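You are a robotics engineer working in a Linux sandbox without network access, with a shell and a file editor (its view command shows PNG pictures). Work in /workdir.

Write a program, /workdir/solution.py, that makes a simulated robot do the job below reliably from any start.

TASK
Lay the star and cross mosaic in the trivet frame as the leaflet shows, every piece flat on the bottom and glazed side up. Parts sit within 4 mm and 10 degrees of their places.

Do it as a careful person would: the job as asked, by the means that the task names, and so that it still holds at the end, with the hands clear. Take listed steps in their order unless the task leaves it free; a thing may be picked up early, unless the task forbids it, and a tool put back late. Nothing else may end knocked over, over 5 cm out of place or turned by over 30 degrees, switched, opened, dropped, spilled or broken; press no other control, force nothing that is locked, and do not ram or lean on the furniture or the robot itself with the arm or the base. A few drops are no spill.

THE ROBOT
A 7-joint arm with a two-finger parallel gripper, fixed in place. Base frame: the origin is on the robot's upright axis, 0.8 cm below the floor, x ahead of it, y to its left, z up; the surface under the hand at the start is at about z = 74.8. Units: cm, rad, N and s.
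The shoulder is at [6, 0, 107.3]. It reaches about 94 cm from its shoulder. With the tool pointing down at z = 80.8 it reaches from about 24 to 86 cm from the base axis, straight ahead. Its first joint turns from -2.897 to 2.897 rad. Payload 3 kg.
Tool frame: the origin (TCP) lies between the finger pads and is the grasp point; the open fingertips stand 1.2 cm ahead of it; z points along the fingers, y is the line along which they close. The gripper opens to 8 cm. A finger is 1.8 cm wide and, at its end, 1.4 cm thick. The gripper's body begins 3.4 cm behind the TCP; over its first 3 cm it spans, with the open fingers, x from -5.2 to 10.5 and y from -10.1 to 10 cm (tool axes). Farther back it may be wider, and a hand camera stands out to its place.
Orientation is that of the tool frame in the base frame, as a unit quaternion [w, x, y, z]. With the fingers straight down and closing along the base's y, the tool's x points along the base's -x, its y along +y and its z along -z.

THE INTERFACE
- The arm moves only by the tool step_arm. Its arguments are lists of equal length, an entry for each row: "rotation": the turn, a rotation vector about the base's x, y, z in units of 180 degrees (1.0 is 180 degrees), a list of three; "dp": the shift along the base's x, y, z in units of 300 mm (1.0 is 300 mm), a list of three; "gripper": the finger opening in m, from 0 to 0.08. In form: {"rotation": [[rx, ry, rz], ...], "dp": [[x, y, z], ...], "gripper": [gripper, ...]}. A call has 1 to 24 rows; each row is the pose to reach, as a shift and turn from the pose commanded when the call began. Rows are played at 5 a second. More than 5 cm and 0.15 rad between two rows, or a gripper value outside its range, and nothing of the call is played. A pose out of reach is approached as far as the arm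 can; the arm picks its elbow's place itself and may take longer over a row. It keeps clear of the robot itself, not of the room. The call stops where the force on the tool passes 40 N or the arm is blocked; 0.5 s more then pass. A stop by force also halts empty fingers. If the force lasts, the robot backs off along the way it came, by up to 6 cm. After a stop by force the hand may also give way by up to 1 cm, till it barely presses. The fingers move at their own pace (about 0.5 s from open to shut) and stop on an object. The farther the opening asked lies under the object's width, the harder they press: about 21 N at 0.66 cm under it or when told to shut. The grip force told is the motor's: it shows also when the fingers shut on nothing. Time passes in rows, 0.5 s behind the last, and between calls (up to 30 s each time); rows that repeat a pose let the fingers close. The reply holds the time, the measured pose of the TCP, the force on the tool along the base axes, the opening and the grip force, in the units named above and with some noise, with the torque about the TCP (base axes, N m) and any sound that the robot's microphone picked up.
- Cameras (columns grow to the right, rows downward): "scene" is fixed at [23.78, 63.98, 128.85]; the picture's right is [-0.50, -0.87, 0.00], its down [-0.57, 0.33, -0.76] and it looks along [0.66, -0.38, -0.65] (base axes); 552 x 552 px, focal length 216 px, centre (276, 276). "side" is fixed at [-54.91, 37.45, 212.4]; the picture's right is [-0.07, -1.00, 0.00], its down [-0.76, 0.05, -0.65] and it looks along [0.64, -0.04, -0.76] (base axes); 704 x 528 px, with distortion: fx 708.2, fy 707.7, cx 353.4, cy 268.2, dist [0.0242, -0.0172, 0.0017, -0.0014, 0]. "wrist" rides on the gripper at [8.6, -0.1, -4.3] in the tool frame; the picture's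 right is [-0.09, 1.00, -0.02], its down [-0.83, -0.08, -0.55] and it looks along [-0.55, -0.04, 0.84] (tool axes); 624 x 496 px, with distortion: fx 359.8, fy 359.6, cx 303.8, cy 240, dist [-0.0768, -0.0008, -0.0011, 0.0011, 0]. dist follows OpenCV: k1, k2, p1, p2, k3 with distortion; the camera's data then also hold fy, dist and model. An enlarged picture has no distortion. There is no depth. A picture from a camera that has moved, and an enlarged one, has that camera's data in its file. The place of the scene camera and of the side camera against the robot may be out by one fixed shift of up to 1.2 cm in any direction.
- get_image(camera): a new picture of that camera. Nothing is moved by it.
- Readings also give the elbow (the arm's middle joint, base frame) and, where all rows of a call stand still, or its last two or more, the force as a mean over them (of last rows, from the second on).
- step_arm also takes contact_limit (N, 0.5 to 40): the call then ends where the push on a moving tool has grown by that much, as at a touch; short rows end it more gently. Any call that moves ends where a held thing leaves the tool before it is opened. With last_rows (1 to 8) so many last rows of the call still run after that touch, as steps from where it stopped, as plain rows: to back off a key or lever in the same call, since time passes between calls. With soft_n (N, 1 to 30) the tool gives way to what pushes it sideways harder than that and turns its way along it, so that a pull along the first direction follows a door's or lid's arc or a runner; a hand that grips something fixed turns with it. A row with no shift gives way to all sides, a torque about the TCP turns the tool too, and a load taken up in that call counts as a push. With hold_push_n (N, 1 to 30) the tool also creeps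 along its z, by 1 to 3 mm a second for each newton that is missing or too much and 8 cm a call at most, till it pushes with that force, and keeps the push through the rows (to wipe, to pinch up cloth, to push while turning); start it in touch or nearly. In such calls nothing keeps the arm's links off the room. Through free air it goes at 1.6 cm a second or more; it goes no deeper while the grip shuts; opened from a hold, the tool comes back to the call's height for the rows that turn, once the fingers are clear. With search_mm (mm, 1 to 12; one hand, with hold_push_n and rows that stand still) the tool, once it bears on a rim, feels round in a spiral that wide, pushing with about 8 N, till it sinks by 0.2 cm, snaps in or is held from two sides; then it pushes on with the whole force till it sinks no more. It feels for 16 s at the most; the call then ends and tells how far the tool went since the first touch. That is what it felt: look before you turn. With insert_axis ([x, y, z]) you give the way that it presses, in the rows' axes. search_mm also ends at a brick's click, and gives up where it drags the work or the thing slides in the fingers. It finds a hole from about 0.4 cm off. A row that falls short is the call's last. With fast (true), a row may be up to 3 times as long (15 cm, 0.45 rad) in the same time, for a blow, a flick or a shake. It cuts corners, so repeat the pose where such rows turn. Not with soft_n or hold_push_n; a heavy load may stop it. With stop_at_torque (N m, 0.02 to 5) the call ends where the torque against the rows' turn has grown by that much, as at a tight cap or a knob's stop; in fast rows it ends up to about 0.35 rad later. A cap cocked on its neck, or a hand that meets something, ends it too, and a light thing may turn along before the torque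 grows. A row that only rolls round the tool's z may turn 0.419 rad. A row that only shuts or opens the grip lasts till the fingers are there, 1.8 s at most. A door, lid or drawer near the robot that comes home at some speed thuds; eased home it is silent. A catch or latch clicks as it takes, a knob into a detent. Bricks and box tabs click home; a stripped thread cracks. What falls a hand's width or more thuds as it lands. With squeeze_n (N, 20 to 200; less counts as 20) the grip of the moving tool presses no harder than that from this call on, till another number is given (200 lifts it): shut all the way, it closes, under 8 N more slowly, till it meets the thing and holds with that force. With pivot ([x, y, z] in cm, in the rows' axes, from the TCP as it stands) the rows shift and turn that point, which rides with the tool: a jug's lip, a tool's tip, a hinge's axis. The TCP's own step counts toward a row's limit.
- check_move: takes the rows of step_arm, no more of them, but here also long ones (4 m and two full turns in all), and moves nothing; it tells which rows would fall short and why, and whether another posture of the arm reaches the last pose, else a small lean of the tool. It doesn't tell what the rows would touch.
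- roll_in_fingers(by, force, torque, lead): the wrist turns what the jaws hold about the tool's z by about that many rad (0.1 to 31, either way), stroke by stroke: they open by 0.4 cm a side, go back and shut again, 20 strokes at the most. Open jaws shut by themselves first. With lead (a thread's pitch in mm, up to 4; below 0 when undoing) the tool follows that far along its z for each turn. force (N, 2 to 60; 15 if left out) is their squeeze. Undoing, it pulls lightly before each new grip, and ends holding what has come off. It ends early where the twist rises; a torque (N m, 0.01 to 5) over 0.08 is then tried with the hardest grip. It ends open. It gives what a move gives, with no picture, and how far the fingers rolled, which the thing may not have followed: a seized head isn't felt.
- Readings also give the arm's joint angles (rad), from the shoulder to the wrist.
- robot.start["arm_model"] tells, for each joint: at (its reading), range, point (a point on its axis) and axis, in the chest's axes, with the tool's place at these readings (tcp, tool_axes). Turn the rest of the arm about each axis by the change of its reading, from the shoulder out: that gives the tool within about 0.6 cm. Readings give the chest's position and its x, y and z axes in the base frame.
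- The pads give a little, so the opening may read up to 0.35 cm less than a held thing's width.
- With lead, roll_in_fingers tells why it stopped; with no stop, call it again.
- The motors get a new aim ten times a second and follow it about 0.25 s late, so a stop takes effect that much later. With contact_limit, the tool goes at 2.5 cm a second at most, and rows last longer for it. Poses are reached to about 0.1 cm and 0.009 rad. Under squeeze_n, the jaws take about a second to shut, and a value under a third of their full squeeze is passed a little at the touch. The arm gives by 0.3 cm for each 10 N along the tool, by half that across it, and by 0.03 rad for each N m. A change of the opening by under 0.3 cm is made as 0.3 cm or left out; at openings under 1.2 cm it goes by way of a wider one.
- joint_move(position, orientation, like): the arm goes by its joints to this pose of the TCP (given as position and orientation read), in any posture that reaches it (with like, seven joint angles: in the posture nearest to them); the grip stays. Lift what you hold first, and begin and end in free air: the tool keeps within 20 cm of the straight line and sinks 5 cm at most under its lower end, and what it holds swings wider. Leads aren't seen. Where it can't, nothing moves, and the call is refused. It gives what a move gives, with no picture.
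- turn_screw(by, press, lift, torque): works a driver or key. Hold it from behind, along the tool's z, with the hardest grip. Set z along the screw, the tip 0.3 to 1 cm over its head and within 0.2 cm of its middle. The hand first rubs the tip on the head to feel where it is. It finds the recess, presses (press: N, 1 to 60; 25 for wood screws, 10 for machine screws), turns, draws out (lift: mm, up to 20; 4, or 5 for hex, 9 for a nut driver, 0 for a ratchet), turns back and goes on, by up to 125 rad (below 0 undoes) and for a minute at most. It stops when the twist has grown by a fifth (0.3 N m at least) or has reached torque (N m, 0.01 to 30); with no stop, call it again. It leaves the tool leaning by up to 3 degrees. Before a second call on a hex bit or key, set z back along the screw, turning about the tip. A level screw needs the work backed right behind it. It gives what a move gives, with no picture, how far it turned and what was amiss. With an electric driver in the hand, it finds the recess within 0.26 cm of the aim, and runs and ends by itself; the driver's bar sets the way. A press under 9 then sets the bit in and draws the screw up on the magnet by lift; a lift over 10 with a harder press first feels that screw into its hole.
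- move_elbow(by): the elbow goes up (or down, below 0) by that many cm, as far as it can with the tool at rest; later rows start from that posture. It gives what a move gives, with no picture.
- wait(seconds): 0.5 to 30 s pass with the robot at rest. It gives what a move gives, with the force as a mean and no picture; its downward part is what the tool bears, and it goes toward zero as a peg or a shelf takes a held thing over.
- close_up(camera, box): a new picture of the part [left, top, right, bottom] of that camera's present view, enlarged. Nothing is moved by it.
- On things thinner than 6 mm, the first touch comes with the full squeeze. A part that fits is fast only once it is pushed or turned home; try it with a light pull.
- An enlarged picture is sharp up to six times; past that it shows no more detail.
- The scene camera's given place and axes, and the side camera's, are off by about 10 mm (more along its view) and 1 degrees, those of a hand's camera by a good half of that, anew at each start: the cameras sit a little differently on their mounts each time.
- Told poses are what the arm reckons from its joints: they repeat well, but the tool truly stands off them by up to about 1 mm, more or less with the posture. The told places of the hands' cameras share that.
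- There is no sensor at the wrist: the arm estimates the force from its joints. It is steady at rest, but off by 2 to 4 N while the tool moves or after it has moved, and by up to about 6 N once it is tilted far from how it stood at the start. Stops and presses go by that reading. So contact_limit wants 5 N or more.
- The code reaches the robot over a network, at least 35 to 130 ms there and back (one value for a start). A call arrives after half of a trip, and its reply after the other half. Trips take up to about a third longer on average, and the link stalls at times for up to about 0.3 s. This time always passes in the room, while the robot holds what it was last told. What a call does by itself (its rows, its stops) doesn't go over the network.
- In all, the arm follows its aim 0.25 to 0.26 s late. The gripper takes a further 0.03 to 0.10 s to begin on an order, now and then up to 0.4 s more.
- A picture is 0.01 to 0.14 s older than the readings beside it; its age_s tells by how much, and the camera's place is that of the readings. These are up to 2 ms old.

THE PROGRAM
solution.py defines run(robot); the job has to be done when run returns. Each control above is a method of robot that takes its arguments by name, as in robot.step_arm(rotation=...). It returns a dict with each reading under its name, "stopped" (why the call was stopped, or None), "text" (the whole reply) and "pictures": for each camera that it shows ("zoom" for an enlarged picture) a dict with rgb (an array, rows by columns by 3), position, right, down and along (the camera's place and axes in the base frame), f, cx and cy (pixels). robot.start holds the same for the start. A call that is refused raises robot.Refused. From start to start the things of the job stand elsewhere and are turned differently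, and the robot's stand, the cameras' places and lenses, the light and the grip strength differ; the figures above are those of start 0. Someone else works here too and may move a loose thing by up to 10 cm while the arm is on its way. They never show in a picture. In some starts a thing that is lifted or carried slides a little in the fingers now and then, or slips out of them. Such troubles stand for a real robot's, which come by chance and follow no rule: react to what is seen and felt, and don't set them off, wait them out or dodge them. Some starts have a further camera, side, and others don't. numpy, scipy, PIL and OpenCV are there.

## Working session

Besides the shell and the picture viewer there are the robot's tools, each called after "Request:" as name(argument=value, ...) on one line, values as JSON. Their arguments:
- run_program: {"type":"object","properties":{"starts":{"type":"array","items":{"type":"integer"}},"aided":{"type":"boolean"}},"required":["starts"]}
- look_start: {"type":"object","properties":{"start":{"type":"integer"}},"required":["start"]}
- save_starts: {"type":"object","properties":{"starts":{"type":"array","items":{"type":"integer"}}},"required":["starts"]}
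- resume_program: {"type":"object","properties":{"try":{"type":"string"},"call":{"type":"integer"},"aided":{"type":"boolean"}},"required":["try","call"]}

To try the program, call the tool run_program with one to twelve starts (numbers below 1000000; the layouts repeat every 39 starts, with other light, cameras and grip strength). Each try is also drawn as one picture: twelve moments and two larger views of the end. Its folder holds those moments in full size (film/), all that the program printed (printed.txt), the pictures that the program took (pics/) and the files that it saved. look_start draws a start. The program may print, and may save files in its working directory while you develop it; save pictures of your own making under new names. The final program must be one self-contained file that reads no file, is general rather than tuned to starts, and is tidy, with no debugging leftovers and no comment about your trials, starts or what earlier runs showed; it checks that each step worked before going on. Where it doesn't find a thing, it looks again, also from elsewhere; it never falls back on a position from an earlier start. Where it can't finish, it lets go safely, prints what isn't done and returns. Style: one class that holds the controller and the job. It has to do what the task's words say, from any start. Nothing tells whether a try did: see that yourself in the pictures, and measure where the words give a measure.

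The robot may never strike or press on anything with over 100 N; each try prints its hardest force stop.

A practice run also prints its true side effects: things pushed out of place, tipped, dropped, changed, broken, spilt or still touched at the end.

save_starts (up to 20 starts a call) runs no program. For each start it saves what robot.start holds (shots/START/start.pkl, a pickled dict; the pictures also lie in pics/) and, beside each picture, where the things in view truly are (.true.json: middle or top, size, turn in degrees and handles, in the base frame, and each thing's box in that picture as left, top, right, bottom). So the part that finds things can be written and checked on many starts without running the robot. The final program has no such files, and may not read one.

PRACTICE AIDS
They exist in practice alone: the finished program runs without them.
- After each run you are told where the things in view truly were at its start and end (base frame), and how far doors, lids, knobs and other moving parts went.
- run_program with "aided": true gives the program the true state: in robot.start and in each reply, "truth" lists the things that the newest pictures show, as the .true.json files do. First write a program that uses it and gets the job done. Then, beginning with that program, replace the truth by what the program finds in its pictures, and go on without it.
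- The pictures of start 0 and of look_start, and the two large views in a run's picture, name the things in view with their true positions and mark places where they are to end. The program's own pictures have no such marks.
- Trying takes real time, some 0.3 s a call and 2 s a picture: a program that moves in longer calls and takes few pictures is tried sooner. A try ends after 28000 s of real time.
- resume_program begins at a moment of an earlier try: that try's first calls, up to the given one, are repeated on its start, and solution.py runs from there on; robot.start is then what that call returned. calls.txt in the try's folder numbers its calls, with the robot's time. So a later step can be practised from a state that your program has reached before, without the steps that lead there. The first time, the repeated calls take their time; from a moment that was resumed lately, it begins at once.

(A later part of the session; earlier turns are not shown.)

```bash
cd /workdir && sed -n 480,960p dev/parts/e_job.py
```

```text
                    self.locate_frame(view)
                return view
        raise RuntimeError('the trivet frame is no longer seen')

    def sight_slot(self, slot):
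        """An enlarged view of a slot, its camera placed in the frame's own axes."""
        view = self.zoom(ring_of(slot.kind, self.frame @ slot.place, THICK))
        view.pose = np.linalg.inv(self.frame) @ view.pose
        return sight_of(view, slot.kind, walls=False)

    def inspect(self, slot, sights):
        """Note how a piece lies in a slot. False if no glaze is seen there or, given two sights, it isn't flat."""
        reaches = 0.3, 0.2, 0.15, 0.1
        fits = [fit_pose(sights, slot.place @ level_pose(*shift, 0, 0), SLIDING, reaches)
                for shift in itertools.product((0, -0.4, 0.4), repeat=2)]
        pose, seen, agree = max(fits, key=lambda fit: fit[2] - 0.15 * apart(slot.kind, fit[0], slot.place))
        lies = pose
        if len(sights) > 1 and (free := fit_pose(sights, pose, TUMBLING, reaches))[2] > agree + 0.08:
            pose, seen, agree = free
            lies = level_pose(*carried(pose, [0, 0, THICK])[:2], FLOOR, yaw_of(pose))
        flat = np.abs(ring_of(slot.kind, pose)[:, 2] - FLOOR).max() < 0.38
        tints = [glaze_of(sight.view, slot.kind, pose)[0] - self.wood for sight in sights]
        glazed = slot.name == 'yellow star' or any(light > 0.3 or warmth < -0.26 for light, warmth, _ in tints)
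        as_before = slot.lies is not None and apart(slot.kind, lies, slot.lies) < 0.2
        plain = (seen > 0.3 and agree > 0.6) if as_before else (seen > 0.6 and agree > 0.72)
        there = plain and flat and glazed and apart(slot.kind, lies, slot.place) < 0.9
        if there:
            slot.lies = lies
        return there

    def review(self, kind=None):
        """Check every slot from two sides, and look round the frame for missing pieces of a kind."""
        views = [self.view_frame()]
        sights = [self.sight_slot(slot) for slot in self.slots]
        views.append(self.look_at(carried(self.frame, [0, 0, RIM]), 22, unlike=views[0]))
        self.locate_frame(views[1])
        unseen = [slot for slot, sight in zip(self.slots, sights)
                  if not self.inspect(slot, [sight, self.sight_slot(slot)]) and slot.lies is not None]
        self.notice(views[0], self.frame[:3, 3], 20)
        if kind:
            self.notice_tumbled(views, kind, self.frame[:3, 3])
        emptied = [slot for slot in unseen
                   if not any(overlap((slot.kind, self.frame @ slot.lies), (piece.kind, piece.pose), -0.5)
                              for piece in self.loose)]
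        for slot in emptied:
            slot.lies = None
        if emptied:
            self.note_mishap([stance_of(view.tool) for view in views])

    def look_for(self, kind, spot):
        """Look closely at the place where a piece was last known to be."""
        off_frame = np.linalg.norm(spot[:2] - self.frame[:2, 3])
        if off_frame < 13:
            self.review(kind)
        if off_frame > 8:
            point = np.r_[spot[:2], self.table + THICK]
            views = [self.look_at(point, 26)]
            views.append(self.look_at(point, 22, unlike=views[0]))
            self.locate_frame(views[0])
            self.notice(views[0], point, 20)
            self.notice_tumbled(views, kind, point)

    def search(self, name):
        """Look all over the table and the frame until a piece of this name is found, loose or laid."""
        def found():
            return any(piece.name == name for piece in self.loose) or not self.empty_slots(name)

        kind = name.split()[-1]
        self.review(kind)
        for radius, lean, turns in ((70, -10, range(-42, 70, 18)), (56, -25, range(68, -50, -22)),
                                    (42, -25, range(-40, 85, 30))):
            if found():
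                return
            for view, centre in self.sweep(radius, lean, turns):
                self.notice(view, centre, 32)
        spots = [carried(self.frame, [*turned([0, -11], k * 90 * DEG), 0]) for k in range(4)]
        for spot in spots + [piece.pose[:3, 3] for piece in self.loose]:
            if not found():
                self.look_for(kind, spot)
        if not found():
            raise RuntimeError(f'no {name} was found that lies glazed side up')

    # ------------------------------------------------------------------ planning
    def cost_at(self, stance, lying):
        height = carried(tool_pose(stance), BODY_CORNERS)[:, 2].min() - self.table
        return self.risk(stance) + crowding(min(room(BODY, stance, lying), height), 0.8, 0.2)

    def picking(self, pose, grip, lying):
        """How to take a piece with a grip, less deep where the fingers have no room: cost, stance, grip."""
        lying = lying[np.linalg.norm(lying[:, :2] - pose[:2, 3], axis=1) < 16]
        fingers = finger_boxes(grip.width, grip.width + 0.6)
        tips = [corner for box in fingers for corner in itertools.product(*box.T)]
        for less in (0, 0.15, 0.25, 0.33):
            shallow = copy.copy(grip)
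            shallow.held = grip.held @ level_pose(0, 0, -less / self.size, 0)
            square = holding(pose, shallow)
            roll = np.clip(square[5], -15 * DEG, 15 * DEG)
            stance = stance_with([0, 0, FINGERTIP], carried(tool_pose(square), [0, 0, FINGERTIP]), [*square[3:5], roll])
            space = room(fingers, stance, lying)
            low = carried(tool_pose(stance), tips)[:, 2].min() < self.table + 0.08
            if space > 0.06 and not low:
                break
        cost = self.cost_at(stance, lying) + crowding(space, 0.5, 0.06) + 100 * low + 30 * less
        return cost + 20 * abs(square[5] - roll) * grip.width, stance, shallow

    def laying(self, piece, grips):
        """For each grip, the cheapest way to lay a piece with it: (cost, slot, pose in the frame).

        A piece that lies upside down has no slot yet, and needs a grip that can turn it.
        """
        if piece.up == 'foot':
            return [(0 if grip.turns else 1000, None, None) for grip in grips]
        lying = self.lying(near=self.frame[:3, 3])[::4]
        ways = [(slot, slot.place @ level_pose(0, 0, 0, 2 * np.pi * k / SYMMETRY[slot.kind]))
                for slot in self.empty_slots(piece.name) for k in range(SYMMETRY[slot.kind])]
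        options = []
        for grip in grips:
            stances = [holding(self.frame @ place, grip) for _, place in ways]
            costs = [self.cost_at(s, lying) + 0.3 * abs(s[3] - azimuth(s) - 20 * DEG) for s in stances]
            options.append((min(costs) + grip.cost, *ways[int(np.argmin(costs))]))
        return options

    def plan(self, pieces):
        """Choose a piece, a grip, a slot and a pose in it. Without a slot, it is to be put down and taken anew."""
        grips = grips_of(pieces[0].kind, self.size)
        options = self.laying(pieces[0], grips)
        laying = np.array([option[0] for option in options])
        if laying.min() > 100:
            raise RuntimeError(f'the hand cannot get at the place for a {pieces[0].name}')
        plans = []
        for piece in pieces:
            lying = self.lying(without=piece)
            picking = np.array([self.picking(piece.pose, grip, lying)[0] for grip in grips])
            direct = int(np.argmin(picking + laying))
            plans.append((picking[direct] + laying[direct], piece, grips[direct], *options[direct][1:]))
            picking += [0.3 * grip.cost for grip in grips]
            plans.append((picking.min() + laying.min() + 5, piece, grips[int(picking.argmin())], None, None))
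            plans.append((laying.min() + 40, piece, None, None, None))
        return min(plans, key=lambda plan: plan[0])[1:]

    def free_spots(self):
        """Points of the bare table that are near the hand, in easy reach and well away from everything, best first."""
        cells = self.grid[::4, ::4][self.bare[::4, ::4]]
        awkward = (2 * np.maximum(9 - cKDTree(self.lying()[:, :2]).query(cells)[0], 0) ** 2
                   + np.maximum(15 - cKDTree(self.standing[:, :2]).query(cells)[0], 0) ** 2
                   + 2 * np.maximum(10 - self.inland(cells), 0) ** 2
                   + np.maximum(np.abs(np.linalg.norm(cells - SHOULDER[:2], axis=1) - 60) - 12, 0) ** 2
                   + 0.1 * np.linalg.norm(cells - self.stance[:2], axis=1))
        return cells[np.argsort(awkward)][:np.sum(awkward < awkward.min() + 10)]

    def resting_place(self):
        """A free place on the table from which the held piece is easy to go on with."""
        piece, lying, spot = self.held, self.lying(), self.free_spots()[0]
        grips = [grip for grip in grips_of(piece.kind, self.size) if grip.cost < 12]
        laying = [option[0] for option in self.laying(piece, grips)]
        easiest = np.argsort(laying)[:8]

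        def cost(pose):
            stance = holding(pose, piece.grip)
            later = min(self.picking(pose, grips[k], lying)[0] + laying[k] for k in easiest)
            return 2 * self.cost_at(stance, lying) + 0.3 * abs(stance[3] - self.stance[3]) + later

        return min((level_pose(*spot, self.table, yaw * DEG, self.size)
                    @ level_pose(*np.negative(MIDDLE[piece.kind]), 0, 0) for yaw in range(0, 360, 25)), key=cost)

    def roomier_place(self, piece):
        """Where to slide a piece that cannot be gripped: into a slot close by, else toward room and reach."""
        middle = middle_of(piece.kind, piece.pose)
        for slot in self.empty_slots(piece.name):
            nominal = self.frame @ slot.place
            turn = wrapped(yaw_of(nominal) - yaw_of(piece.pose), 2 * np.pi / SYMMETRY[piece.kind])
            if np.linalg.norm((middle_of(slot.kind, nominal) - middle)[:2]) < 2 and abs(turn) < 25 * DEG:
                return level_pose(*nominal[:3, 3], yaw_of(piece.pose) + turn, self.size)
        lying = np.vstack([self.lying(without=piece), self.standing])
        walls = cKDTree(lying[lying[:, 2] > ring_of(piece.kind, piece.pose)[:, 2].min() + 0.4, :2])
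        outline = carried(piece.pose, top_of(piece.kind))[:, :2]

        def cost(shift):
            length = np.linalg.norm(shift)
            gaps = np.array([walls.query(outline + way * shift / length)[0].min()
                             for way in np.arange(length, 0.1, -0.5)])
            spot = middle[:2] + shift
            far = np.linalg.norm(spot - SHOULDER[:2]) - 76
            hemmed = 13 - np.linalg.norm(self.standing[:, :2] - spot, axis=1).min()
            return (100 * np.maximum(0.4 - gaps, 0).sum() + 3 * max(3 - gaps[0], 0) + max(far, 0) + 0.7 * max(hemmed, 0)
                    + 3 * max(6 - self.inland([spot])[0], 0) + 0.2 * abs(length - 3))

        shift = min((turned([length, 0], way * DEG) for length in (0.5, 1.5, 3, 5, 7) for way in range(0, 360, 20)),
                    key=cost)
        return level_pose(*shift, 0, 0) @ piece.pose

    # ------------------------------------------------------------------ handling a piece
    def slide(self, thing, pose, goal):
        """Put the shut fingertips lightly on a loose or laid piece and slide it from its pose to another."""
        kind, lying = thing.kind, self.lying(without=thing, near=pose[:3, 3])
        move = (level_pose(*middle_of(kind, goal)[:2], 0, wrapped(yaw_of(goal) - yaw_of(pose)))
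                @ level_pose(*-middle_of(kind, pose)[:2], 0, 0))
        spots = [MIDDLE[kind]] + [spot for spot in MIDDLE[kind] + 0.55 * (OUTLINE[kind] - MIDDLE[kind])
                                  if depth_in(OUTLINE[kind], [spot])[0] > 0.2]
        ways = []
        for spot, yaw, lean in itertools.product(spots, range(0, 360, 20), np.array([0, 10, -20, -32, -42]) * DEG):
            point = carried(pose, [*spot, THICK])
            start = stance_of(tool_pose(stance_with([np.sign(lean) * FINGER_HALF_WIDTH, 0, FINGERTIP], point,
                                                    [azimuth(point) + yaw * DEG, lean, 0])))
            end = np.r_[carried(move, start[:3]), start[3] + yaw_of(move), start[4:]]
            beside = room(finger_boxes(0, 0), raised(start, -0.3), lying)
            ways.append((self.cost_at(start, lying) + self.cost_at(end, lying) + 5 * max(0.2 - beside, 0)
                         + 3 * np.linalg.norm(np.subtract(spot, MIDDLE[kind])) + 10 * abs(lean)
                         + 0.2 * abs(start[3] - self.stance[3]), start, end))
        cost, start, end = min(ways, key=lambda way: way[0])
        if cost > 100:
            return False
        self.opening = 0.0
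        if self.travel(raised(start, 2.5)):
            if not (self.feel_to(raised(start, 0.4), 0.25) and self.feel_to(raised(start, -PRESS), 0.1)):
                # After a stop the hand gives way until it barely presses.
                self.glide(raised(start, max(self.stance[2] - start[2], 0) - PRESS))
            self.glide(raised(end, self.stance[2] - end[2]), 0.2, contact_limit=9)
            self.glide(raised(self.stance, 7), 1.0)
        return True

    def take(self, piece, grip):
        """Look at a piece once more, grip it and lift it a little."""
        _, stance, _ = self.picking(piece.pose, grip, self.lying(without=piece))
        self.opening = min(grip.width + 1.4, 8.0)
        if not self.travel(raised(stance, 7)):
            return False
        view = self.snap()
        spread = SLIDING if self.on_table(piece) else 0.2 * np.array(TUMBLING)
        sight = sight_of(view, piece.kind, walls=self.on_table(piece), up=piece.up)
        pose, seen, agree = fit_pose([sight], piece.pose, spread, (0.45, 0.3, 0.2, 0.15, 0.1))
        self.notice(view, pose[:3, 3], 14)
        self.forget(piece)
        if seen < 0.5 or agree < 0.6:
            return False
        piece.pose, name = pose, piece.name
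        self.replace([old for old in self.loose
                      if np.linalg.norm(middle_of(old.kind, old.pose) - middle_of(piece.kind, pose)) < 1], piece)
        lying = self.lying(without=piece)
        cost, stance, piece.grip = self.picking(pose, grip, lying)
        if cost > 100 or piece.name != name:
            return False
        spare = next((by for by in (1.4, 1.1, 0.8)
                      if room(finger_boxes(grip.width, grip.width + 1.5 * by), stance, lying) > 0.06), 0.55)
        self.opening = min(grip.width + spare, 8.0)
        self.forget(piece)
        if self.glide(raised(stance, 2.5), 1.5):
            self.feel_to(stance, 0.2)
        if self.stance[2] > stance[2] + 0.15 or abs(self.set_fingers(0) + 0.1 - grip.width) > 0.35:
            self.note_mishap(stance)
            self.set_fingers(max(grip.width, self.reading['finger_gap']) + spare)
            self.glide(raised(stance, 5), 1.0)
            return False
        self.held = piece
        lowest = ring_of(piece.kind, pose)[:, 2].min()
        self.glide(raised(stance, self.table + CARRY * self.size - lowest), 0.6)
        return self.still_held()

    def still_held(self):
        if self.held and self.reading['stopped']:
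            self.settle()
        if self.reading['finger_gap'] < 0.3:
            self.held = None
        return self.held is not None

    def sight_held(self, walls):
        self.settle()
        pose = read_pose(self.reading) @ self.held.grip.held
        view = self.zoom(np.vstack([ring_of(self.held.kind, pose, z) for z in (0, THICK)]))
        return sight_of(view, self.held.kind, walls=walls, up=self.held.up)

    def measure_held(self):
        """See how the piece sits in the fingers now. False if that cannot be made out."""
        grip, sight = self.held.grip, self.sight_held(walls=True)
        to_tool, pads = np.linalg.inv(sight.view.pose) @ sight.view.tool, level_pose(0, 0, 1, 0)
        enough = max(0.75 * find_edges(sight, to_tool @ grip.held, 0.1).shown.mean(), 0.1)
        fits = []
        for aside, down, pitch in itertools.product((0, -0.4, 0.4), (0, 0.3), (0, -0.2, 0.2, -0.4, 0.4)):
            start = offset_pose([aside, 0, down, 0, pitch, 0]) @ np.linalg.inv(pads) @ grip.held
            offset, seen, agree = fit_edges([sight], lambda d: [to_tool @ pads @ offset_pose(d) @ start],
                                            (0.07 + abs(aside) / 2, 0.03, 0.15, 0.01, 0.1, 0.03),
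                                            (0.35, 0.25, 0.2, 0.2, 0.15, 0.1))
            unlikely = 0.15 * abs(aside) + 0.1 * down + 0.1 * abs(pitch)
            fits.append((agree[0] * min(seen[0] / enough, 1) - unlikely, pads @ offset_pose(offset) @ start))
        merit, held = max(fits, key=lambda fit: fit[0])
        if merit > 0.58:
            grip.held = held
        return merit > 0.58

    def let_go(self):
        self.set_fingers(self.reading['finger_gap'] + 0.8)
        self.held = None
        self.glide(raised(self.stance, 1.5), 0.5)
        self.glide(raised(self.stance, 7))

    def put_down(self):
        """Put the held piece on a free part of the table."""
        for _ in range(3):
            if not self.still_held():
                return
            pose = self.resting_place()
            if self.travel(raised(holding(pose, self.held.grip), CARRY * self.size)) and self.still_held():
                self.measure_held()
                self.feel_to(raised(holding(pose, self.held.grip), -0.08), 0.2)
                self.let_go()
        if self.still_held():
            raise RuntimeError('no free place on the table could be reached')

    def turn_over(self):
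        """Stand the held piece on its side by leaning the hand far back, then push it over onto its foot."""
        piece, lying, lean = self.held, self.lying(), -54 * DEG
        height = self.table - ring_of(piece.kind, tool_pose([0, 0, 0, 0, lean, 0]) @ piece.grip.held)[:, 2].min()
        stance = min((np.r_[spot, height, azimuth(spot) + turn * DEG, lean, 0]
                      for spot in self.free_spots() for turn in (70, 90, 110, 130, 50, -60, -80)),
                     key=lambda stance: round(self.cost_at(stance, lying), 1))
        if not (self.cost_at(stance, lying) < 100 and self.travel(raised(stance, CARRY * self.size))):
            self.put_down()
        elif self.still_held():
            self.feel_to(stance, 0.2)
            self.let_go()
            self.tip_over(middle_of(piece.kind, tool_pose(stance) @ piece.grip.held)[:2], stance[3])

    def tip_over(self, spot, heading):
        """Push over, with the shut fingers, a small piece that stands on its side."""
        start, end = (np.r_[spot + turned([ahead, 0], heading), self.table + 2.2 * self.size + FINGERTIP]
                      for ahead in (-3, 1))
        start = min((stance_of(tool_pose(np.r_[start, heading + turn, 0, 0])) for turn in (0, np.pi)), key=self.risk)
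        self.opening = 0.0
        if self.travel(raised(start, 2.5)):
            if self.feel_to(start, 0.25):
                self.feel_to(np.r_[end, start[3:]], 0.3)
            self.glide(raised(self.stance, 7), 1.0)

    def lay(self, place):
        """Carry the held piece over its place in the frame, line it up by sight and lower it in."""
        piece, grip = self.held, self.held.grip
        for _ in range(4):
            arrived = self.travel(raised(holding(self.frame @ place, grip), (CARRY - FLOOR) * self.size))
            if not (self.still_held() and arrived and self.measure_held()):
                return False
            view, before = self.snap(), self.frame
            if not self.locate_frame(view, [(piece.kind, view.tool @ grip.held)]):
                break
            goal, lying = holding(self.frame @ place, grip), self.lying()
            if self.cost_at(goal, lying) > 100:
                return False
            if apart('frame', self.frame, before) > 0.8:
                continue
            fingers = finger_boxes(grip.width, grip.width + 0.8)
            drop = next((by for by in np.arange(-0.08, 1.2, 0.03)
                         if room(fingers, raised(goal, by), lying) > 0.12), 1.2)
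            if self.lower(goal, drop):
                self.let_go()
                return True
            if not self.still_held():
                return False
            self.glide(raised(self.stance, 1.5), 0.5)
        self.note_mishap(self.stance)
        return False

    def lower(self, goal, drop):
        """Come down to drop above a stance, taking out what the arm is off by. False if the piece snags or shifts."""
        lead = np.zeros(6)
        clear = THICK * self.size + 0.25
        for height in np.linspace(clear + 0.6, clear, 4):
            if not self.feel_to(raised(goal, height) + lead, 0.2):
                return False
            lead[:3] += 0.5 * (raised(goal, height)[:3] - self.reading['position'])
        self.feel_to(raised(goal, drop) + lead, 0.1)
        if not self.still_held() or self.reading['position'][2] > goal[2] + max(drop, 0) + 0.2:
            return False
        sight = self.sight_held(walls=False)
        _, _, agree = fit_pose([sight], sight.view.tool @ self.held.grip.held, 0.05 * np.array(TUMBLING), (0.1, 0.1))
        return self.still_held() and agree > 0.5

    def glance(self, slot):
        """Check from where the hand is, else from two other places, how a piece lies in a slot."""
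        if not (self.locate_frame(self.snap(), [(slot.kind, self.frame @ slot.place)])
                and self.inspect(slot, [self.sight_slot(slot)])):
            slot.lies = None
            self.review(slot.kind)

    # ------------------------------------------------------------------ the steps
    def off_by(self, slot):
        return self.size * apart(slot.kind, slot.lies, slot.place)

    def tidy(self):
        """Slide home a laid piece that is a little off. False if there is none."""
        for slot in self.slots:
            if slot.lies is not None and slot.slid < 4 and self.off_by(slot) > SNUG + 0.05 * slot.slid:
                slot.slid += 1
                if self.slide(slot, self.frame @ slot.lies, self.frame @ slot.place):
                    self.glance(slot)
                return True
        return False

    def topple(self, piece):
        """Tip a piece that stands on its side toward where there is more room."""
        self.forget(piece)
        spot, others = carried(piece.pose, [*MIDDLE[piece.kind], THICK / 2])[:2], cKDTree(self.lying()[:, :2])
        self.toppled.append(spot)
        self.tip_over(spot, max(yaw_of(piece.pose) + np.array([90, -90]) * DEG,
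                                key=lambda heading: others.query(spot + turned([2, 0], heading))[0]))
        self.look_for(piece.kind, spot)

    def advance(self):
        """Handle one piece: first any that has gone astray, else one for the leaflet's next step."""
        name = self.empty_slots()[0].name
        self.loose = [piece for piece in self.loose if self.empty_slots(piece.name) or piece.kind == 'star']
        strays = sorted((piece for piece in self.loose if self.astray(piece) and self.empty_slots(piece.name)),
                        key=lambda piece: -middle_of(piece.kind, piece.pose)[2])
        pieces = strays[:1] or [piece for piece in self.loose if piece.name == name]
        if not pieces:
            self.search(name)
            return
        if pieces[0].up == 'wall':
            self.topple(pieces[0])
            return
        piece, grip, slot, place = self.plan(pieces)
        if grip is None:
            goal = self.roomier_place(piece)
            if not self.slide(piece, piece.pose, goal):
                raise RuntimeError(f'the hand cannot get at a {piece.name}')
            self.forget(piece)
            self.look_for(piece.kind, middle_of(piece.kind, goal))
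        elif not self.take(piece, grip):
            self.look_for(piece.kind, middle_of(piece.kind, piece.pose))
        elif slot and piece.name == name and len(strays) < 2:
            if self.lay(place):
                self.glance(slot)
                return
            if self.still_held():
                self.put_down()
                spot = self.stance
                self.review()
                self.look_for(piece.kind, spot)
            else:
                self.look_for(piece.kind, self.stance)
        else:
            if piece.up == 'foot' and grip.turns:
                self.turn_over()
            else:
                self.put_down()
            self.look_for(piece.kind, self.stance)

    def lay_all(self):
        for _ in range(70):
            if not any(map(self.astray, self.loose)) and self.tidy():
                continue
            if self.empty_slots():
                self.advance()
                continue
            self.review()
            if not self.empty_slots() and not self.tidy():
                return
        raise RuntimeError('too many steps went wrong')

    def withdraw(self):
        """Set down what is held and lift the hand clear."""
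        if self.still_held():
            self.feel_to(raised(self.stance, -CARRY - 0.5), 0.2)
            self.let_go()
        self.glide(raised(self.stance, max(self.table + 15 - self.stance[2], 0)))

    def run(self):
        try:
            self.prepare()
            self.lay_all()
        except Exception as trouble:    # whatever went wrong, the hand has to let go safely
            print(f'The job is not finished: {trouble}.')
        self.withdraw()
        undone = [slot.name for slot in self.slots if slot.lies is None or self.off_by(slot) > ALLOWED]
        if undone:
            print(f'Not in place: {", ".join(undone)}.')
        elif self.slots:
            print(f'All pieces lie flat, at most {10 * max(map(self.off_by, self.slots)):.1f} mm off their places.')


def run(robot):
    MosaicJob(robot).run()
```

```bash
cd /workdir && cat dev/parts/a_geometry.py dev/parts/b_vision.py
```

```text
"""Lay the star and cross mosaic in the trivet frame as the leaflet shows.

Lengths are in cm and angles in rad. A pose is a 4 x 4 matrix in the base frame; that of a
thing also carries its size. A stance is a pose of the tool as [x, y, z, yaw, lean, roll].
"""
import contextlib
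import copy
import functools
import itertools
from types import SimpleNamespace

import cv2
import numpy as np
from scipy import fft, ndimage
from scipy.optimize import least_squares, minimize
from scipy.spatial import cKDTree
from scipy.spatial.transform import Rotation

DEG = np.pi / 180

# ---------------------------------------------------------------------------- the kit
# Nominal measures. The kit's true size is one common factor, which is measured.
PITCH = 6.4
THICK = 1.2
FEET, FLOOR, RIM = 0.22, 0.8, 1.6
GLAZE_BEVEL = (0.05, 0.11)      # inset and height
FOOT_BEVEL = (0.1, 0.38)
WOOD_BEVEL = (0.04, 0.04)
TIP, NOTCH, NECK, ARM, JOINT = 3.059, 2.341, 2.222, 0.837, 0.1


def turned(points, angle):
    """Plane points turned about the origin."""
    c, s = np.cos(angle), np.sin(angle)
    return np.asarray(points, float) @ np.array([[c, s], [-s, c]])


OUTLINE = {
    'star': np.array([turned([NOTCH if k % 2 else TIP, 0], k * 22.5 * DEG) for k in range(16)]),
    'cross': np.vstack([turned([(TIP, 0), (NECK, ARM), (ARM, ARM), (ARM, NECK)], k * 90 * DEG)
                        for k in range(4)]),
    'edge': np.array([(JOINT - TIP, JOINT), (TIP - JOINT, JOINT), (NECK, ARM), (ARM, ARM),
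                      (ARM, NECK), (0, TIP), (-ARM, NECK), (-ARM, ARM), (-NECK, ARM)]),
    'corner': np.array([(JOINT, JOINT), (TIP - JOINT, JOINT), (NECK, ARM), (ARM, ARM),
                        (ARM, NECK), (JOINT, TIP - JOINT)]),
    'frame': np.array([(-7.7, -7.7), (-1.7, -7.7), (-1.7, -14.7), (1.7, -14.7), (1.7, -7.7),
                       (7.7, -7.7), (7.7, 7.7), (-7.7, 7.7)]),
}
WELL = 6.5 * np.array([(-1, -1), (-1, 1), (1, 1), (1, -1)])
SYMMETRY = {'star': 8, 'cross': 4, 'edge': 1, 'corner': 1, 'frame': 1}
COUNT = {'star': 4, 'cross': 1, 'edge': 4, 'corner': 4}
MIDDLE = {'star': (0, 0), 'cross': (0, 0), 'edge': (0, 1.1), 'corner': (1.0, 1.0)}


# ---------------------------------------------------------------------------- geometry
def wrapped(angle, period=2 * np.pi):
    return (angle + period / 2) % period - period / 2


def level_pose(x, y, z, yaw, size=1.0):
    pose = np.diag([size, size, size, 1.0])
    pose[:2, :2] = size * turned(np.eye(2), yaw).T
    pose[:3, 3] = x, y, z
    return pose


def offset_pose(offset):
    """The pose for a shift and a rotation vector, six numbers in all."""
    pose = np.eye(4)
    pose[:3, :3] = Rotation.from_rotvec(offset[3:6]).as_matrix()
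    pose[:3, 3] = offset[:3]
    return pose


def yaw_of(pose):
    return np.arctan2(pose[1, 0], pose[0, 0])


def carried(pose, points):
    """Points given in a pose's own axes, seen from outside."""
    return np.asarray(points, float) @ pose[:3, :3].T + pose[:3, 3]


def at_height(points, z):
    points = np.asarray(points, float)
    return np.concatenate([points, np.broadcast_to(z, points.shape[:-1])[..., None]], axis=-1)


def along_outline(polygon, step, trim=0.0):
    """Points along a polygon, short of its corners by trim, and the normals to their right."""
    points, normals = [], []
    for a, b in zip(polygon, np.roll(polygon, -1, axis=0)):
        length = np.linalg.norm(b - a)
        way = (b - a) / length
        count = max(1, round((length - 2 * trim) / step))
        points.append(a + np.outer(trim + (np.arange(count) + 0.5) * (length - 2 * trim) / count, way))
        normals.append(np.tile([way[1], -way[0]], (count, 1)))
    return np.vstack(points), np.vstack(normals)


def depth_in(polygon, points):
    """How far each point lies inside a polygon; below zero outside."""
    contour = np.asarray(polygon, np.float32)[:, :2].copy()
    return np.array([cv2.pointPolygonTest(contour, (float(p[0]), float(p[1])), True) for p in points])


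def ring_of(kind, pose, z=0.0):
    """The corners of a thing's outline, at a height over its underside."""
    return carried(pose, at_height(OUTLINE[kind], z))


def middle_of(kind, pose):
    return carried(pose, [*MIDDLE[kind], THICK])


def apart(kind, pose, other):
    """How far the farthest corner of a thing moves between two poses."""
    return np.linalg.norm(ring_of(kind, pose, THICK) - ring_of(kind, other, THICK), axis=1).max()


def overlap(thing, other, depth=0.3):
    """Whether a thing, as (kind, pose), lies over or under another by more than some depth."""
    points, normals = along_outline(OUTLINE[thing[0]], 0.8)
    core = carried(np.linalg.inv(other[1]) @ thing[1], at_height(points - depth * normals, 0))
    return depth_in(OUTLINE[other[0]], core).max() > 0


def plane_grid(centre, half, cell):
    ticks = np.arange(-half, half, cell)
    return np.dstack(np.meshgrid(ticks + centre[0], ticks + centre[1]))


@functools.cache
def top_of(kind):
    """Points all over a thing's upper side, in its own axes."""
    cells = plane_grid((0, 0), 15, 0.75).reshape(-1, 2)
    points = np.vstack([along_outline(OUTLINE[kind], 0.3)[0], cells[depth_in(OUTLINE[kind], cells) > 0.2]])
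    if kind != 'frame':
        return at_height(points, THICK)
    return np.vstack([at_height(points, np.where(depth_in(WELL, points) > 0, FLOOR, RIM)),
                      at_height(along_outline(WELL, 0.3)[0], RIM)])


# ---------------------------------------------------------------------------- pictures
def camera_pose(picture):
    pose = np.eye(4)
    axes = np.column_stack([picture['right'], picture['down'], picture['along']])
    pose[:3, :3] = Rotation.from_matrix(axes).as_matrix()
    pose[:3, 3] = picture['position']
    return pose


def make_view(picture, correction):
    """A picture with its camera. Its colours are logarithms: brightness, warmth, greenness."""
    r, g, b = np.moveaxis(np.log(picture['rgb'].astype(np.float32) + 12), 2, 0)
    dist = picture.get('dist')
    told = camera_pose(picture)
    return SimpleNamespace(
        colours=np.dstack([(r + g + b) / 3, r - b, 1.5 * (g - (r + b) / 2)]),
        hidden=np.zeros(r.shape, np.uint8), told=told, pose=told @ correction,
        focal=np.array([picture['f'], picture.get('fy', picture['f'])]),
        centre=np.array([picture['cx'], picture['cy']]) - 0.5,
        dist=np.zeros(5) if dist is None else np.asarray(dist, float))


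def to_pixels(view, seen):
    """Pixels of points given in the camera's axes."""
    depth = np.maximum(seen[..., 2], 0.05)
    x, y = seen[..., 0] / depth, seen[..., 1] / depth
    k1, k2, p1, p2, k3 = view.dist
    r2 = np.minimum(x * x + y * y, 2.5)
    gain = 1 + r2 * (k1 + r2 * (k2 + r2 * k3)) + np.clip(2 * (p1 * y + p2 * x), -0.05, 0.05)
    return np.stack([x * gain + p2 * r2, y * gain + p1 * r2], axis=-1) * view.focal + view.centre


def project(view, points):
    return to_pixels(view, carried(np.linalg.inv(view.pose), points))


def sample(image, pixels):
    grid = np.clip(pixels, -9, 9999).astype(np.float32).reshape(len(pixels), -1, 2)
    values = cv2.remap(image, grid, None, cv2.INTER_LINEAR, borderMode=cv2.BORDER_REPLICATE)
    return values.reshape(pixels.shape[:-1] + image.shape[2:])


def in_sight(hidden, pixels):
    rows, columns = hidden.shape
    inside = np.all((pixels > 3) & (pixels < [columns - 4, rows - 4]), axis=-1)
    return inside & (sample(hidden, pixels) == 0)


def paint_solid(mask, view, bottom, top, margin):
    """Mark in mask what a prism between two polygons covers."""
    low, high = (np.clip(project(view, ring), -5000, 5000).round().astype(np.int32)
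                 for ring in (bottom, top))
    walls = np.stack([low, high, np.roll(high, 1, axis=0), np.roll(low, 1, axis=0)], axis=1)
    for face in [high, *walls]:
        cv2.fillPoly(mask, [face], 255)
        cv2.polylines(mask, [face], True, 255, 2 * margin + 1)


def from_above(view, grid, z):
    """The colours of a level grid of points, and which of them the view shows."""
    pixels = project(view, at_height(grid, z))
    return sample(cv2.GaussianBlur(view.colours, (0, 0), 0.6), pixels), in_sight(view.hidden, pixels)


def match_outline(view, kind, centre, half, shapes, cell, least):
    """Poses round a point at which the kind's top would have the edges in a view, best first.

    Each shape is a pose that sizes and tilts the thing.
    """
    half = fft.next_fast_len(int(2 * half / cell)) * cell / 2 - 1e-6
    grid = plane_grid(centre, half, cell)
    colours, shown = from_above(view, grid, centre[2])
    down, across = np.gradient(cv2.GaussianBlur(colours, (0, 0), 0.8), axis=(0, 1))
    field = ((across + 1j * down) ** 2).sum(axis=2)
    spectrum = fft.fft2((shown * field / (np.abs(field) + 0.035 ** 2)).astype(np.complex64))
    points, normals = along_outline(OUTLINE[kind], cell)
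    if kind == 'frame':
        points, normals = map(np.vstack, zip((points, normals), along_outline(WELL, 2 * cell)))
    middle = points.mean(axis=0)
    period = 2 * np.pi / SYMMETRY[kind]
    turns = int(np.ceil(period * np.linalg.norm(points - middle, axis=1).mean() / (1.6 * cell)))
    trials = [shape @ level_pose(0, 0, 0, turn * period / turns) for shape in shapes for turn in range(turns)]
    best = np.zeros(shown.shape, np.float32)
    winner = np.zeros(shown.shape, int)
    for index, trial in enumerate(trials):
        columns, rows = np.round((middle - points) @ trial[:2, :2].T / cell).astype(int).T
        facing = normals @ np.linalg.inv(trial[:2, :2]) @ [1, -1j]
        stencil = np.zeros(shown.shape, np.complex64)
        np.add.at(stencil, (rows, columns), (facing / np.abs(facing)) ** 2 / len(points))
        score = fft.ifft2(spectrum * fft.fft2(stencil)).real
        winner[score > best] = index
        np.maximum(best, score, out=best)
    peaks = np.argwhere((best == ndimage.maximum_filter(best, 5)) & (best > least))
    from_top = level_pose(*-middle, -(RIM if kind == 'frame' else THICK), 0)
    return [level_pose(*grid[peak], centre[2], 0) @ trials[winner[peak]] @ from_top
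            for peak in sorted(map(tuple, peaks), key=lambda peak: -best[peak])]


def sized(sizes):
    return [level_pose(0, 0, 0, 0, size) for size in sizes]


def sight_of(view, kind, covers=(), walls=True, up='glaze'):
    """A thing of some kind in a view, partly covered by the pieces given as (kind, pose)."""
    hidden = view.hidden.copy()
    for cover, pose in covers:
        paint_solid(hidden, view, ring_of(cover, pose), ring_of(cover, pose, THICK), 3)
    return SimpleNamespace(view=view, kind=kind, hidden=hidden, walls=walls, up=up)


def visible_edges(kind, eye, walls, up):
    """The edges of a thing that show from eye, in its own axes; without walls, its top's alone.

    Gives points, the directions of the edges there, and a point of the face behind each.
    """
    if kind == 'frame':
        points, normals = along_outline(OUTLINE[kind], 0.4, 0.3)
        foot, top, (top_inset, top_drop), (foot_inset, foot_rise) = FEET, RIM, WOOD_BEVEL, WOOD_BEVEL
    else:
        points, normals = along_outline(OUTLINE[kind], 0.14, 0.15)
        foot, top, (top_inset, top_drop), (foot_inset, foot_rise) = 0, THICK, GLAZE_BEVEL, FOOT_BEVEL
    slant = ((eye[:2] - points) * normals).sum(axis=1) / max(eye[2] - top, 0.5)
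    upper = np.where((-slant * top_drop > top_inset)[:, None],
                     at_height(points - top_inset * normals, top), at_height(points, top - top_drop))
    if up == 'foot':
        upper = np.where((np.abs(slant) > 0.25)[:, None], at_height(points - foot_inset * normals, top),
                         at_height(points - foot_inset / 2 * normals, top - foot_rise / 2))
        foot_inset, foot_rise = GLAZE_BEVEL
    lower = np.where((slant * foot_rise > foot_inset)[:, None],
                     at_height(points - foot_inset * normals, foot), at_height(points, foot + foot_rise))
    open_wall = (slant > 0.25) & walls
    for share in (0.5, 1.0):
        ray = points + (eye[:2] - points) * share * top / max(eye[2], top)
        open_wall &= depth_in(OUTLINE[kind], ray) < 0
    ways = at_height(turned(normals, np.pi / 2), 0)
    face = at_height(points - 0.25 * normals, top)
    if kind == 'frame':
        inner, inward = along_outline(WELL, 0.4, 0.3)
        clear = open_wall | (slant < 0.01)
        wall = at_height(points, 0.4 * top)
        parts = [(upper[clear], ways[clear], face[clear]),
                 (at_height(inner, top - top_drop), at_height(turned(inward, np.pi / 2), 0),
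                  at_height(inner - 0.25 * inward, top))]
    else:
        wall = at_height(points, 0.55 * top)
        parts = [(upper, ways, np.where((slant > 0.25)[:, None], at_height(points, top - 0.4), face))]
    parts.append((lower[open_wall], ways[open_wall], wall[open_wall]))
    return [np.vstack(column) for column in zip(*parts)]


def find_edges(sight, to_camera, reach):
    """Search the picture, within reach of a thing's visible edges, for where they truly run."""
    view, hidden = sight.view, sight.hidden
    points, ways, faces = visible_edges(sight.kind, np.linalg.inv(to_camera)[:3, 3], sight.walls, sight.up)
    pixels, ahead, behind = (to_pixels(view, carried(to_camera, p))
                             for p in (points, points + 0.01 * ways, faces))
    ways = (ahead - pixels) / np.linalg.norm(ahead - pixels, axis=1, keepdims=True)
    normals = turned(ways, np.pi / 2)
    normals[((behind - pixels) * normals).sum(axis=1) > 0] *= -1
    per_cm = view.focal[0] / np.maximum(carried(to_camera, points)[:, 2], 4)
    step = np.maximum(0.5, 0.012 * per_cm)
    span = np.maximum(reach * per_cm, 1.5) / step
    ticks = np.arange(-int(span.max()) - 6, int(span.max()) + 7)
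    spots = pixels[:, None, None] + step[:, None, None, None] * (
        ticks[:, None, None] * normals[:, None, None] + np.arange(-4, 5, 2)[:, None] * ways[:, None, None])
    profiles = sample(view.colours, spots).mean(axis=2)
    slope = np.linalg.norm(ndimage.gaussian_filter1d(profiles, 1.2, axis=1, order=1), axis=2)
    before, after = np.roll(slope, 1, axis=1), np.roll(slope, -1, axis=1)
    unlike = np.linalg.norm(np.roll(profiles, 5, axis=1) - sample(view.colours, behind)[:, None], axis=2)
    merit = (slope / (slope + 0.5) / (1 + (unlike / 0.7) ** 2)
             * np.clip(1.15 - 0.5 * (ticks / span[:, None]) ** 2, 0, 1)
             * ((slope > before) & (slope >= after) & (np.abs(ticks) <= span[:, None])))
    peak = np.arange(len(points)), merit.argmax(axis=1)
    fine = 0.5 * (after - before)[peak] / np.maximum((2 * slope - before - after)[peak], 1e-6)
    shown = in_sight(hidden, pixels) & in_sight(hidden, behind)
    targets = pixels + ((ticks[peak[1]] + np.clip(fine, -1, 1)) * step)[:, None] * normals
    weights = np.clip((slope[peak] - 0.008) / 0.02, 0, 1) * (merit[peak] > 0)
    return SimpleNamespace(points=points, normals=normals, targets=targets, per_cm=per_cm, shown=shown,
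                           weights=weights * shown * in_sight(hidden, targets))


def fit_edges(sights, to_cameras, spread, reaches):
    """Fit some numbers, of about the given spread round zero, to the edges in pictures.

    to_cameras(numbers) gives the thing's pose in the camera of each sight. Gives the numbers,
    and for each sight the share of its edges that could be seen and of those that agree.
    """
    spread = np.asarray(spread, float)
    numbers = np.zeros(len(spread))

    def misses(values):
        return [((to_pixels(s.view, carried(pose, e.points)) - e.targets) * e.normals).sum(axis=1) / e.per_cm
                for s, pose, e in zip(sights, to_cameras(values * spread), edges)]

    for reach in reaches:
        edges = [find_edges(sight, pose, reach) for sight, pose in zip(sights, to_cameras(numbers * spread))]
        weights = np.concatenate([e.weights for e in edges])
        miss = np.concatenate(misses(numbers))
        slopes = np.column_stack([(np.concatenate(misses(numbers + d)) - miss) / 1e-3
                                  for d in 1e-3 * np.eye(len(spread))])
        change = np.zeros(len(spread))
        for slack in reach * np.array([1, 0.6, 0.4, 0.3, 0.25, 0.2, 0.2]):
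            trust = weights / (1 + ((miss + slopes @ change) / slack) ** 2) ** 2 / 0.08 ** 2
            change = -np.linalg.solve((slopes.T * trust) @ slopes + np.eye(len(spread)),
                                      (slopes.T * trust) @ miss + numbers)
        numbers = numbers + change
    seen = [e.shown.mean() for e in edges]
    agree = [e.weights @ np.maximum(1 - (m / np.maximum(0.08, 1.4 / e.per_cm)) ** 2, 0) / max(e.shown.sum(), 1)
             for e, m in zip(edges, misses(numbers))]
    return numbers * spread, np.array(seen), np.array(agree)
```

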